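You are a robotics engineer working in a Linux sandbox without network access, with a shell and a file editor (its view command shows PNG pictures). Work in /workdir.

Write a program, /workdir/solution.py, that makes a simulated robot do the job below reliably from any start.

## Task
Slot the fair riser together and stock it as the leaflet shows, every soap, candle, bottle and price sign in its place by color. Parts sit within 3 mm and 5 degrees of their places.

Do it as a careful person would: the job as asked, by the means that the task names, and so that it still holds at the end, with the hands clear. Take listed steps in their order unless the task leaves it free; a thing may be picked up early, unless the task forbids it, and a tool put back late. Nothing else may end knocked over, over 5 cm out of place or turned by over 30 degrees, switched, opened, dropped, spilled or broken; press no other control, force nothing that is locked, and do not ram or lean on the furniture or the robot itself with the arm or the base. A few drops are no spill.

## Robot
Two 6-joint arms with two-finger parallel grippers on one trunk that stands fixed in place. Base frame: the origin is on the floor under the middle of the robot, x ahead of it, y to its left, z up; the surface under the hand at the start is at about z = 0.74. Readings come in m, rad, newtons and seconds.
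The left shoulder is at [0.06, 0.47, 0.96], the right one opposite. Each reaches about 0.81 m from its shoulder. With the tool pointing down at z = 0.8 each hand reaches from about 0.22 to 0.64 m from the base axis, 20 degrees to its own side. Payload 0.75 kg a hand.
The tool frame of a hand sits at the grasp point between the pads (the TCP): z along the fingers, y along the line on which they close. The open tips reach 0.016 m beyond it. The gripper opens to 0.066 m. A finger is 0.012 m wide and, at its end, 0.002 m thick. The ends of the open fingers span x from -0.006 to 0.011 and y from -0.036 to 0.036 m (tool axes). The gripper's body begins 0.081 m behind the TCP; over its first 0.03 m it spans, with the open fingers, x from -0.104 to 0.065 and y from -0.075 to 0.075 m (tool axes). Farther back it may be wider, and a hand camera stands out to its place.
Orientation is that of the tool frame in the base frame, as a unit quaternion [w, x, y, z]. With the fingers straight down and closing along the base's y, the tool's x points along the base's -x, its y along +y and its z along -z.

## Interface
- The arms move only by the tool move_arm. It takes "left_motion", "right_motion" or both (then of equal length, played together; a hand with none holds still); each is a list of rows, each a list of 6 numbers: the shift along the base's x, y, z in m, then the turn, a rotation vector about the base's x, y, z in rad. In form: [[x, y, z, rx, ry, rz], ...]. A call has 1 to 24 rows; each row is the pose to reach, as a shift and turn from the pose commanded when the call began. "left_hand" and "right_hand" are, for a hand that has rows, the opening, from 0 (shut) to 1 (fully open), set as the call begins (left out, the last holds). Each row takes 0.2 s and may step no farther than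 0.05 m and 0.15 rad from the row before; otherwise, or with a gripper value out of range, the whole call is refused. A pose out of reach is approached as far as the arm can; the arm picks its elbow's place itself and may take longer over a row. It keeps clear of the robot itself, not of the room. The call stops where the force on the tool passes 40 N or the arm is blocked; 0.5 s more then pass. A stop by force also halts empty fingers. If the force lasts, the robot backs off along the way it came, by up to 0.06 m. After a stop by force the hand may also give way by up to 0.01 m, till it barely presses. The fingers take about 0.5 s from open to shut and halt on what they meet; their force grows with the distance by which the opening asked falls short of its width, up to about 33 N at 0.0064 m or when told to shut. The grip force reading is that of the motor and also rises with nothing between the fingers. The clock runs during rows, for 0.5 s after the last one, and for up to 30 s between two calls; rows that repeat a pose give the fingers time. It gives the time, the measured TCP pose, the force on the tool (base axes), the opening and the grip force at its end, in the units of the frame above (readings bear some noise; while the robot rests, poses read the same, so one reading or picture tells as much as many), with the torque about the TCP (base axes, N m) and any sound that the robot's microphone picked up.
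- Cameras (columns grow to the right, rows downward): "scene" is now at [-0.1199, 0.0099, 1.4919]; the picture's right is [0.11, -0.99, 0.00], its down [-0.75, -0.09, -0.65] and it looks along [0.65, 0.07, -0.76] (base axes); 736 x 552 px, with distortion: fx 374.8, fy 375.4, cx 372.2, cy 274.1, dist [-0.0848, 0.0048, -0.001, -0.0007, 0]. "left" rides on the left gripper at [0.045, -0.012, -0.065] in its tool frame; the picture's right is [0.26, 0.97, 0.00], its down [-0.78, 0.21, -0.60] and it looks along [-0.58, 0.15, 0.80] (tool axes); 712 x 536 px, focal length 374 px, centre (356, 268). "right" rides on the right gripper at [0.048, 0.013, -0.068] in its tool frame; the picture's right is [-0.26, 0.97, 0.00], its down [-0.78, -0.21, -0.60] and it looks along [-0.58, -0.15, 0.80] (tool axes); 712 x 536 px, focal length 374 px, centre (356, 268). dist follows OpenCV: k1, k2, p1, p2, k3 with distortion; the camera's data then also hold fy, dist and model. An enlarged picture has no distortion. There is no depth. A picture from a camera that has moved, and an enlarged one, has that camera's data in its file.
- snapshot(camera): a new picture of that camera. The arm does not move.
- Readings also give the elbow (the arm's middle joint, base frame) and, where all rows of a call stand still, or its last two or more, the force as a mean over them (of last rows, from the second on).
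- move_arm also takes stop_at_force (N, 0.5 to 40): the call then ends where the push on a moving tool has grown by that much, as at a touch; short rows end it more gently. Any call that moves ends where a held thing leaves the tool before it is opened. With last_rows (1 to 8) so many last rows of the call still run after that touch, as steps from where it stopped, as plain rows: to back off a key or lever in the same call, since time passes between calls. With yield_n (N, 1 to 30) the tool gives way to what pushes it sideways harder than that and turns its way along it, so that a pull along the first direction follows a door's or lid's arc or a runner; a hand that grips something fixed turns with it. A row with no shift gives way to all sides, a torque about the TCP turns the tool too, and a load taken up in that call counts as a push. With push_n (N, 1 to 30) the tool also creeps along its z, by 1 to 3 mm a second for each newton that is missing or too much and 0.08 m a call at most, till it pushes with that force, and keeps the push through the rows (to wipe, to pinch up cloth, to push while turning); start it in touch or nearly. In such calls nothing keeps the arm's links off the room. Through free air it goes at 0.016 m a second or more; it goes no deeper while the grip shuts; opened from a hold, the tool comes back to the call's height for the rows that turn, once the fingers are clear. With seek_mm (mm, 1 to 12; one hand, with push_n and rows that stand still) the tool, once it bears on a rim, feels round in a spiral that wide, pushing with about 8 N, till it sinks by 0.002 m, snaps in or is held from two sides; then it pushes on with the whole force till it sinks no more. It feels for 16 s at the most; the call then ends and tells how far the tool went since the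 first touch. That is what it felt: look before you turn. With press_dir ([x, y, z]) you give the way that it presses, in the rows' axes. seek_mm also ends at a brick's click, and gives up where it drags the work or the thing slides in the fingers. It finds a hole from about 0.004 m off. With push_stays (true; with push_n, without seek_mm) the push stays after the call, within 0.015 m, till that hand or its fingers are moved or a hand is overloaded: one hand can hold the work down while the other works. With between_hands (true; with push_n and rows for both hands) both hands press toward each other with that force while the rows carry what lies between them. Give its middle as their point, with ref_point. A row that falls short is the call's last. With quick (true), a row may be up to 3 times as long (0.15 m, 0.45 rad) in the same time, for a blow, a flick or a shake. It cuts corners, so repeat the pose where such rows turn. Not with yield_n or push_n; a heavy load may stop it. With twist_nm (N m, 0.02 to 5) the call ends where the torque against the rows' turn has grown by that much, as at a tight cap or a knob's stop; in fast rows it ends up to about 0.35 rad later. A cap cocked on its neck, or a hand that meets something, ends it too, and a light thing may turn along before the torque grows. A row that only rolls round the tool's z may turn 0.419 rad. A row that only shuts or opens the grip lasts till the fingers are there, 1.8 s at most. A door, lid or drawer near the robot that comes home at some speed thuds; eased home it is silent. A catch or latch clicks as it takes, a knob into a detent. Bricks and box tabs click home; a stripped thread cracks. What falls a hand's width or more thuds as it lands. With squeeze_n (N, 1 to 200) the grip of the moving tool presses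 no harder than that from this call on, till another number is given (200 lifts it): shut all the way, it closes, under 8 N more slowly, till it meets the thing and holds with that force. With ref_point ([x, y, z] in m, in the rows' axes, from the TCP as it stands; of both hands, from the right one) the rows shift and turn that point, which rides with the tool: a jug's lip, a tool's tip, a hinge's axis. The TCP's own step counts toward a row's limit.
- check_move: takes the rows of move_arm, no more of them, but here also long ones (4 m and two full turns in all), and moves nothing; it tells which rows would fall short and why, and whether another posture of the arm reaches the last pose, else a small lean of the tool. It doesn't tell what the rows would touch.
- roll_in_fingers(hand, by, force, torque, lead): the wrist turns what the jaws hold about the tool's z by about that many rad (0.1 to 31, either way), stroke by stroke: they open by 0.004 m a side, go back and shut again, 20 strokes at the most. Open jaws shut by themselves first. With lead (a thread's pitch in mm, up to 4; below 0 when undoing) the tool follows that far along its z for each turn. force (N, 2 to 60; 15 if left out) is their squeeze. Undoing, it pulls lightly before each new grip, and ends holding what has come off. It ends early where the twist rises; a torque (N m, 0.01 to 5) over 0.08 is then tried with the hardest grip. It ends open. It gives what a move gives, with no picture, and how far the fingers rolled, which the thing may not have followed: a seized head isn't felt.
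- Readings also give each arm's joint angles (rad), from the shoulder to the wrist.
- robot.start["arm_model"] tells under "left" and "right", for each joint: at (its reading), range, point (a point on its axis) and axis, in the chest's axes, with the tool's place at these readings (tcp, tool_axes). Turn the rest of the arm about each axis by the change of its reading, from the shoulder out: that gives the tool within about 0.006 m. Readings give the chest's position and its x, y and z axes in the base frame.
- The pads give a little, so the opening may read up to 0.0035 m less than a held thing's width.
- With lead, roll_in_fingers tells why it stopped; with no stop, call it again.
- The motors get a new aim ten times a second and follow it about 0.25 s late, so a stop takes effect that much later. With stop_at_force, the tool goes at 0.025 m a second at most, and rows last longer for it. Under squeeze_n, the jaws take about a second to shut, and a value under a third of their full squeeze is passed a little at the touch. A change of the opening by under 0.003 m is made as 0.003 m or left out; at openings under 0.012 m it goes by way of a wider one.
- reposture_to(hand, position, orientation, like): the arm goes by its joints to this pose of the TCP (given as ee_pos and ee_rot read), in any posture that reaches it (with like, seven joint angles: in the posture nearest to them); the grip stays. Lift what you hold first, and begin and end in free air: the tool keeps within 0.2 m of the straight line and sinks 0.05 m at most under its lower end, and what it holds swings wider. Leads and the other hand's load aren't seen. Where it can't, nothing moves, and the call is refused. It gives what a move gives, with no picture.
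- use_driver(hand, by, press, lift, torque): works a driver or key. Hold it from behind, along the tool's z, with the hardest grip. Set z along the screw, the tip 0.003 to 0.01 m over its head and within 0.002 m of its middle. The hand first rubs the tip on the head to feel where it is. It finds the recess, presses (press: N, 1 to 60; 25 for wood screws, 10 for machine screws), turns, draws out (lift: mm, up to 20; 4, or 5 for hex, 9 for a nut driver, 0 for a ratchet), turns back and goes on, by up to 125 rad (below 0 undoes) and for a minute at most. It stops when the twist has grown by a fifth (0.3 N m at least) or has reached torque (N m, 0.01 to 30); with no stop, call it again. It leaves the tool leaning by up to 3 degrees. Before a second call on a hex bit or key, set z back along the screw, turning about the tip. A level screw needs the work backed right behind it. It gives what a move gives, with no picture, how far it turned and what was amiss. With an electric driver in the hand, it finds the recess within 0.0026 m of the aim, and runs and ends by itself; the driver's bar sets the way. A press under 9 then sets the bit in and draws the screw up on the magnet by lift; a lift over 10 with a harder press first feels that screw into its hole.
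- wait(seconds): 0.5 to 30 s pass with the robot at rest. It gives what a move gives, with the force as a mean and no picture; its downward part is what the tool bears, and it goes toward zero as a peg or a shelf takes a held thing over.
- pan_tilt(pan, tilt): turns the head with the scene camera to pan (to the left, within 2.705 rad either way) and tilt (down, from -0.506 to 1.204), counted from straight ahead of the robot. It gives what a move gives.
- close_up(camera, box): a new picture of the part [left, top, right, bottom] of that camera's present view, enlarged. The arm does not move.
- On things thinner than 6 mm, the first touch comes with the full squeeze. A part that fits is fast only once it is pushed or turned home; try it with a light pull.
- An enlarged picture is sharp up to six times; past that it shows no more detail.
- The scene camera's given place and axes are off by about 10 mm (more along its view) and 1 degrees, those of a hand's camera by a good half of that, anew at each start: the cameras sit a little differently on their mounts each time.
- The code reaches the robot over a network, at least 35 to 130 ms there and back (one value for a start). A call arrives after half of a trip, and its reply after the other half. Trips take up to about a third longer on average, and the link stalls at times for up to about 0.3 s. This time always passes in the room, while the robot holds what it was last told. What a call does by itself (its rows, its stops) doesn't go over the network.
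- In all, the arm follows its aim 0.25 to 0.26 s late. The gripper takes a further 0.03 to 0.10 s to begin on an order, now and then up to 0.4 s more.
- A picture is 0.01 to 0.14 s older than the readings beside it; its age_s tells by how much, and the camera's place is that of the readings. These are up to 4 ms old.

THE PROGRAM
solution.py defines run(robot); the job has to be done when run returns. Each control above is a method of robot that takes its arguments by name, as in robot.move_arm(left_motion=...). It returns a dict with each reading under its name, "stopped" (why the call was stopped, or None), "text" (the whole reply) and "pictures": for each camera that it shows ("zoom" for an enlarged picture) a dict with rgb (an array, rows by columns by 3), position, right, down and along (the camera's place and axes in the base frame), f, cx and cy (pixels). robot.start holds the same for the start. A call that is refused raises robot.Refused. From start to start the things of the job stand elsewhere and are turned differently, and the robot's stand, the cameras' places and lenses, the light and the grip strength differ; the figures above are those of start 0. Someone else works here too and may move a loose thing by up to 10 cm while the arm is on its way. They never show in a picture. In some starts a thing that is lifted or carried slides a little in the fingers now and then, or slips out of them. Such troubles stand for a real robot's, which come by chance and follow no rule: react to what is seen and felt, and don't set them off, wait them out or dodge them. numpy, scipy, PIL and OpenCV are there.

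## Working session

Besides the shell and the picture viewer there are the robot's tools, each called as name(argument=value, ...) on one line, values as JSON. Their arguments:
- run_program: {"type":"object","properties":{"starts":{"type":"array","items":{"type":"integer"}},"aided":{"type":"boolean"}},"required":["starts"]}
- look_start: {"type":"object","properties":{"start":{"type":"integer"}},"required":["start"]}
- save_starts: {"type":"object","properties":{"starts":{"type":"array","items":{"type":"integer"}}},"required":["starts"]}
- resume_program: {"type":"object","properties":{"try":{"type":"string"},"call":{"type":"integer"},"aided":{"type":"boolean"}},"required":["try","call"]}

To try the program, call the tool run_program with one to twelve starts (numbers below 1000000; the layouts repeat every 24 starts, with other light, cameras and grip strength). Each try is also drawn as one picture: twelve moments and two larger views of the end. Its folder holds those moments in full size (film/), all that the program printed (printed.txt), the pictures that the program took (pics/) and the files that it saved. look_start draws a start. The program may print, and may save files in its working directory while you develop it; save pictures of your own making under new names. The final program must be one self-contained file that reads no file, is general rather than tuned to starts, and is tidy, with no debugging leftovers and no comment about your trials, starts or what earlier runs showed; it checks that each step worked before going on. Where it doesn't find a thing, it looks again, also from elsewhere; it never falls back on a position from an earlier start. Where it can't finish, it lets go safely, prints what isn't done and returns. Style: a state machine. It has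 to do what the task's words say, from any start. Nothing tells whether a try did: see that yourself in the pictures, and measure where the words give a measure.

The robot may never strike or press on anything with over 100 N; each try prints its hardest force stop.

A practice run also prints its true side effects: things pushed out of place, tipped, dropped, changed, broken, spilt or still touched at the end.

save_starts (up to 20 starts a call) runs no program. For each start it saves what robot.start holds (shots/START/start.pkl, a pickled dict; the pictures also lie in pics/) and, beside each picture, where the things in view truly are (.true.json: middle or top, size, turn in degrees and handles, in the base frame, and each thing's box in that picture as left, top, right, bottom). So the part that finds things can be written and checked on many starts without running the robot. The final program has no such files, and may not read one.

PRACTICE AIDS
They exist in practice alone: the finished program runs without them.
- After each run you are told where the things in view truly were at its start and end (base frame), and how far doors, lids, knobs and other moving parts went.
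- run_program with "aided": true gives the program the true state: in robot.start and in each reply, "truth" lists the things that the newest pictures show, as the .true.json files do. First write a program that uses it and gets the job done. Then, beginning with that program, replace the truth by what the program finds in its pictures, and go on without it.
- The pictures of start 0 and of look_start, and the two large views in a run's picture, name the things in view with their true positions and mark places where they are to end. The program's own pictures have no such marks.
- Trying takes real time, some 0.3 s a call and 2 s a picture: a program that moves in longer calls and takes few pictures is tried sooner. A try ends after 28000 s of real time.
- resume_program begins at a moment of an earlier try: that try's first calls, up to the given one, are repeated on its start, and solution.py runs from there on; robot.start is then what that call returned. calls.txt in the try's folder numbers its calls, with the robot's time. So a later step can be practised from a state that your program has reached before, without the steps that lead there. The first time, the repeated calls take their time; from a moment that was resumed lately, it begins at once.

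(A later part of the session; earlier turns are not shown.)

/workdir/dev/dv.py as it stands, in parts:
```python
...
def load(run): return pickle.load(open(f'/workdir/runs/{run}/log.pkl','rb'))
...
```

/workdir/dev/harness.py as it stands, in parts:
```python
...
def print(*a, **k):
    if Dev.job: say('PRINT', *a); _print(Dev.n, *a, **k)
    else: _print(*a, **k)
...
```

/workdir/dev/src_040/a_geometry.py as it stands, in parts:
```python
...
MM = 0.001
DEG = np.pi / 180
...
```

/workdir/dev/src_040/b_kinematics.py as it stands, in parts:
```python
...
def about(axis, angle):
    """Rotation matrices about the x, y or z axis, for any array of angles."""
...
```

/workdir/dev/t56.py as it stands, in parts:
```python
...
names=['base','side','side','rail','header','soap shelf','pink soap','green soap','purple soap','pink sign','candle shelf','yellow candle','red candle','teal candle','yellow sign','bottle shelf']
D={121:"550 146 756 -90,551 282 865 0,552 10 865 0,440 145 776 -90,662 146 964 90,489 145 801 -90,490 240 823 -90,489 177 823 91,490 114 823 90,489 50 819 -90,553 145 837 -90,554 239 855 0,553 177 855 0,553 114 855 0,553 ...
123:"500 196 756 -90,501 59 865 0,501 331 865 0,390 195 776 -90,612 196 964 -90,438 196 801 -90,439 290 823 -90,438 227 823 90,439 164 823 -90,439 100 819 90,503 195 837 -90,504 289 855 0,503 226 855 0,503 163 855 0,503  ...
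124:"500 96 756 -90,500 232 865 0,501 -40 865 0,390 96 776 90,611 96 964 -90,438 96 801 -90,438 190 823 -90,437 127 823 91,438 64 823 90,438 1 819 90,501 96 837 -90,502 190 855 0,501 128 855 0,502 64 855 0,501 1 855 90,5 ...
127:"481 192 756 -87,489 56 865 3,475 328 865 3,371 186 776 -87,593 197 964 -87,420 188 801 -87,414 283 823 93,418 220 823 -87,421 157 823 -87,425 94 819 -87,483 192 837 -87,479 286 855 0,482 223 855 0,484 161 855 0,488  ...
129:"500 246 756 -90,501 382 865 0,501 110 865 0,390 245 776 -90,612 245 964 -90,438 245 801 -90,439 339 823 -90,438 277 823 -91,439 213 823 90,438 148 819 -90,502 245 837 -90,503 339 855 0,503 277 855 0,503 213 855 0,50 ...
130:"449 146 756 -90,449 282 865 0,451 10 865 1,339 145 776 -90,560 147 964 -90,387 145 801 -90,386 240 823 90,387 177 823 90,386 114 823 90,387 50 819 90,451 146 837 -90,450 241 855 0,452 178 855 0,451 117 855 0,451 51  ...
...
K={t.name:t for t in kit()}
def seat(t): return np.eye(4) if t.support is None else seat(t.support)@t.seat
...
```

```bash
cd /workdir/dev; grep -n "^STEPS\|^POCKETS_X\|SIGN_X" src/d_parts.py | head -4; grep -n "def shelf_shape" -A22 src/d_parts.py; grep -n "def candle_shape" -A8 src/d_parts.py; cat >> t56.py <<'E'
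print()
R={}; S={}
for st,s in D.items():
    A=np.array([r.split() for r in s.split(',')],float); rot=about(2,(A[0,3]+90)*DEG); rel=(A[:,:3]-A[0,:3])@rot
    for n,r in zip(names[3:],rel[3:]):
        R.setdefault(n,[]).append(r[:2]); t=K[n]
        if t.support.name!='base': S.setdefault(n,[]).append(r[:2]-rel[names.index(t.support.name),:2])
for n in R:
    r=np.array(R[n]); t=K[n]; line='%-14s from base: model %s mean %s farthest from mean %.1f'%(n,(seat(t)[:2,3]/MM).round(1),r.mean(0).round(1),np.linalg.norm(r-r.mean(0),axis=1).max())
    if n in S:
        s=np.array(S[n]); nom=(seat(t)-seat(t.support))[:2,3]/MM; line+=' | from shelf: model %s mean %s worst %.1f'%(nom.round(1),s.mean(0).round(1),np.linalg.norm(s-nom,axis=1).max())
    print(line)
E
python t56.py | tail -13; ls /workdir/start0/pics; python -c "
import json,glob
for f in glob.glob('/workdir/shots/1/pics/000_scene.true.json'): d=json.load(open(f)); print(d.keys()); print(d['things'][11])"
```

```text
6:POCKETS_X, POCKET_FLOOR, SIGN_X, SIGN_FLOOR = (-95, -31.8, 31.4), 7, 96, 3
7:STEPS = {"soap": (-63, 42), "candle": (1, 78), "bottle": (65, 114)}
86:    shape.rim(SIGN_X - 22, SIGN_X + 22, -3.1, 3.1, 12)
81:def shelf_shape(goods):
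82-    shape = Shape()
83-    shape.block(-155, 155, -29, 29, 0, 12)
84-    for x in (-136, 136):
85-        shape.rim(x - 4.6, x + 4.6, -12.6, 12.6, 12)
86-    shape.rim(SIGN_X - 22, SIGN_X + 22, -3.1, 3.1, 12)
87-    for x, colour in zip(POCKETS_X, COLOURS[goods]):
88-        if goods == "soap":
89-            shape.rim(x - 24.1, x + 24.1, -11.1, 11.1, 12)
90-        else:
91-            shape.ring(x, 0, 12, 23.35 if goods == "candle" else 19.35, (90, 180))
92-        shape.ring(x, 0, POCKET_FLOOR + 0.25, 8.5, (90, 90), lift=6)
93-        shape.patch(colour, (x - 5, x + 5, -5, 5, POCKET_FLOOR, POCKET_FLOOR), UP)
94-    shape.pinch([(x, 0, z) for x in (0, -15, 15, -30, 30, -45, 45, -65, 65) for z in (10, 2)], LEFT, 58)
95-    shape.pinch([(x, 0, 10) for x in (-85, 85, -105, 105, -125, 125)], LEFT, 58)
96-    shape.pinch([(x, y, 6) for x in (0, -63, 63) for y in (-20, 20)], UP, 12, 2)
97-    shape.wall([(0, 0, 15)], AHEAD, {"soap": 15, "candle": 17.5, "bottle": 25.5}[goods])
98-    shape.set_feet(-136, 136)
99-    shape.rests = (0.8, 0.07, 0.07, 0, 0, 0.06)
100-    shape.stands_alone = shape.bears_things = True
101-    return shape
102-
103-
147:def candle_shape(colour):
148-    shape = Shape()
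149-    shape.lathe([(0, 0, False), (21.2, 0, False), (22, 0.8, False), (22.1, 23.5, True), (22.1, 33.4, True),
150-                 (21.5, 34, False), (16, 34, True), (0, 34, False)])
151-    shape.drum((22.5, 0), (22.5, 34))
152-    shape.coat(colour, lambda x, y, z: (z < 21) | (np.hypot(x, y) < 13))
153-    shape.coat("tin", lambda x, y, z: (z > 33.9) & (np.hypot(x, y) > 16.5))
154-    shape.pinch([(0, 0, 17), (0, 0, 24)], LEFT, 44.4)
155-    shape.pinch([(0, 0, 17), (0, 10, 17)], UP, 34, 0.5)
rail           from base: model [-111.    0.] mean [-110.2   -0.7] farthest from mean 1.3
header         from base: model [111.   0.] mean [111.8  -0.3] farthest from mean 2.0
soap shelf     from base: model [-63.   0.] mean [-61.7  -0.6] farthest from mean 0.8
pink soap      from base: model [-63.  95.] mean [-61.3  93.8] farthest from mean 1.7 | from shelf: model [ 0. 95.] mean [ 0.4 94.4] worst 1.9
green soap     from base: model [-63.   31.8] mean [-61.6  30.8] farthest from mean 1.4 | from shelf: model [ 0.  31.8] mean [ 0.1 31.4] worst 1.3
purple soap    from base: model [-63.  -31.4] mean [-61.6 -32.1] farthest from mean 1.6 | from shelf: model [  0.  -31.4] mean [  0.2 -31.5] worst 1.4
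pink sign      from base: model [-63. -96.] mean [-61.7 -95.9] farthest from mean 2.1 | from shelf: model [  0. -96.] mean [  0.  -95.3] worst 1.9
candle shelf   from base: model [1. 0.] mean [ 2.1 -0.4] farthest from mean 1.2
yellow candle  from base: model [ 1. 95.] mean [ 2.8 93.8] farthest from mean 2.2 | from shelf: model [-0. 95.] mean [ 0.7 94.2] worst 1.9
red candle     from base: model [ 1.  31.8] mean [ 2.3 31.4] farthest from mean 2.0 | from shelf: model [-0.  31.8] mean [ 0.2 31.8] worst 1.6
teal candle    from base: model [  1.  -31.4] mean [  2.  -31.7] farthest from mean 2.7 | from shelf: model [  0.  -31.4] mean [ -0.1 -31.3] worst 2.4
yellow sign    from base: model [  1. -96.] mean [  2.1 -96.2] farthest from mean 2.0 | from shelf: model [  0. -96.] mean [ -0.  -95.8] worst 1.0
bottle shelf   from base: model [65.  0.] mean [66.  -0.4] farthest from mean 0.7
000_left.json
000_left.png
000_right.json
000_right.png
000_scene.json
000_scene.png
dict_keys(['time_s', 'things'])
{'name': 'yellow travel candle', 'centre': [0.57, -0.33, 0.757], 'size': [0.045, 0.045, 0.034], 'yaw': 0.0, 'tilt': 0, 'foot_top_z': [0.74, 0.774], 'box': [534, 307, 555, 329]}
```

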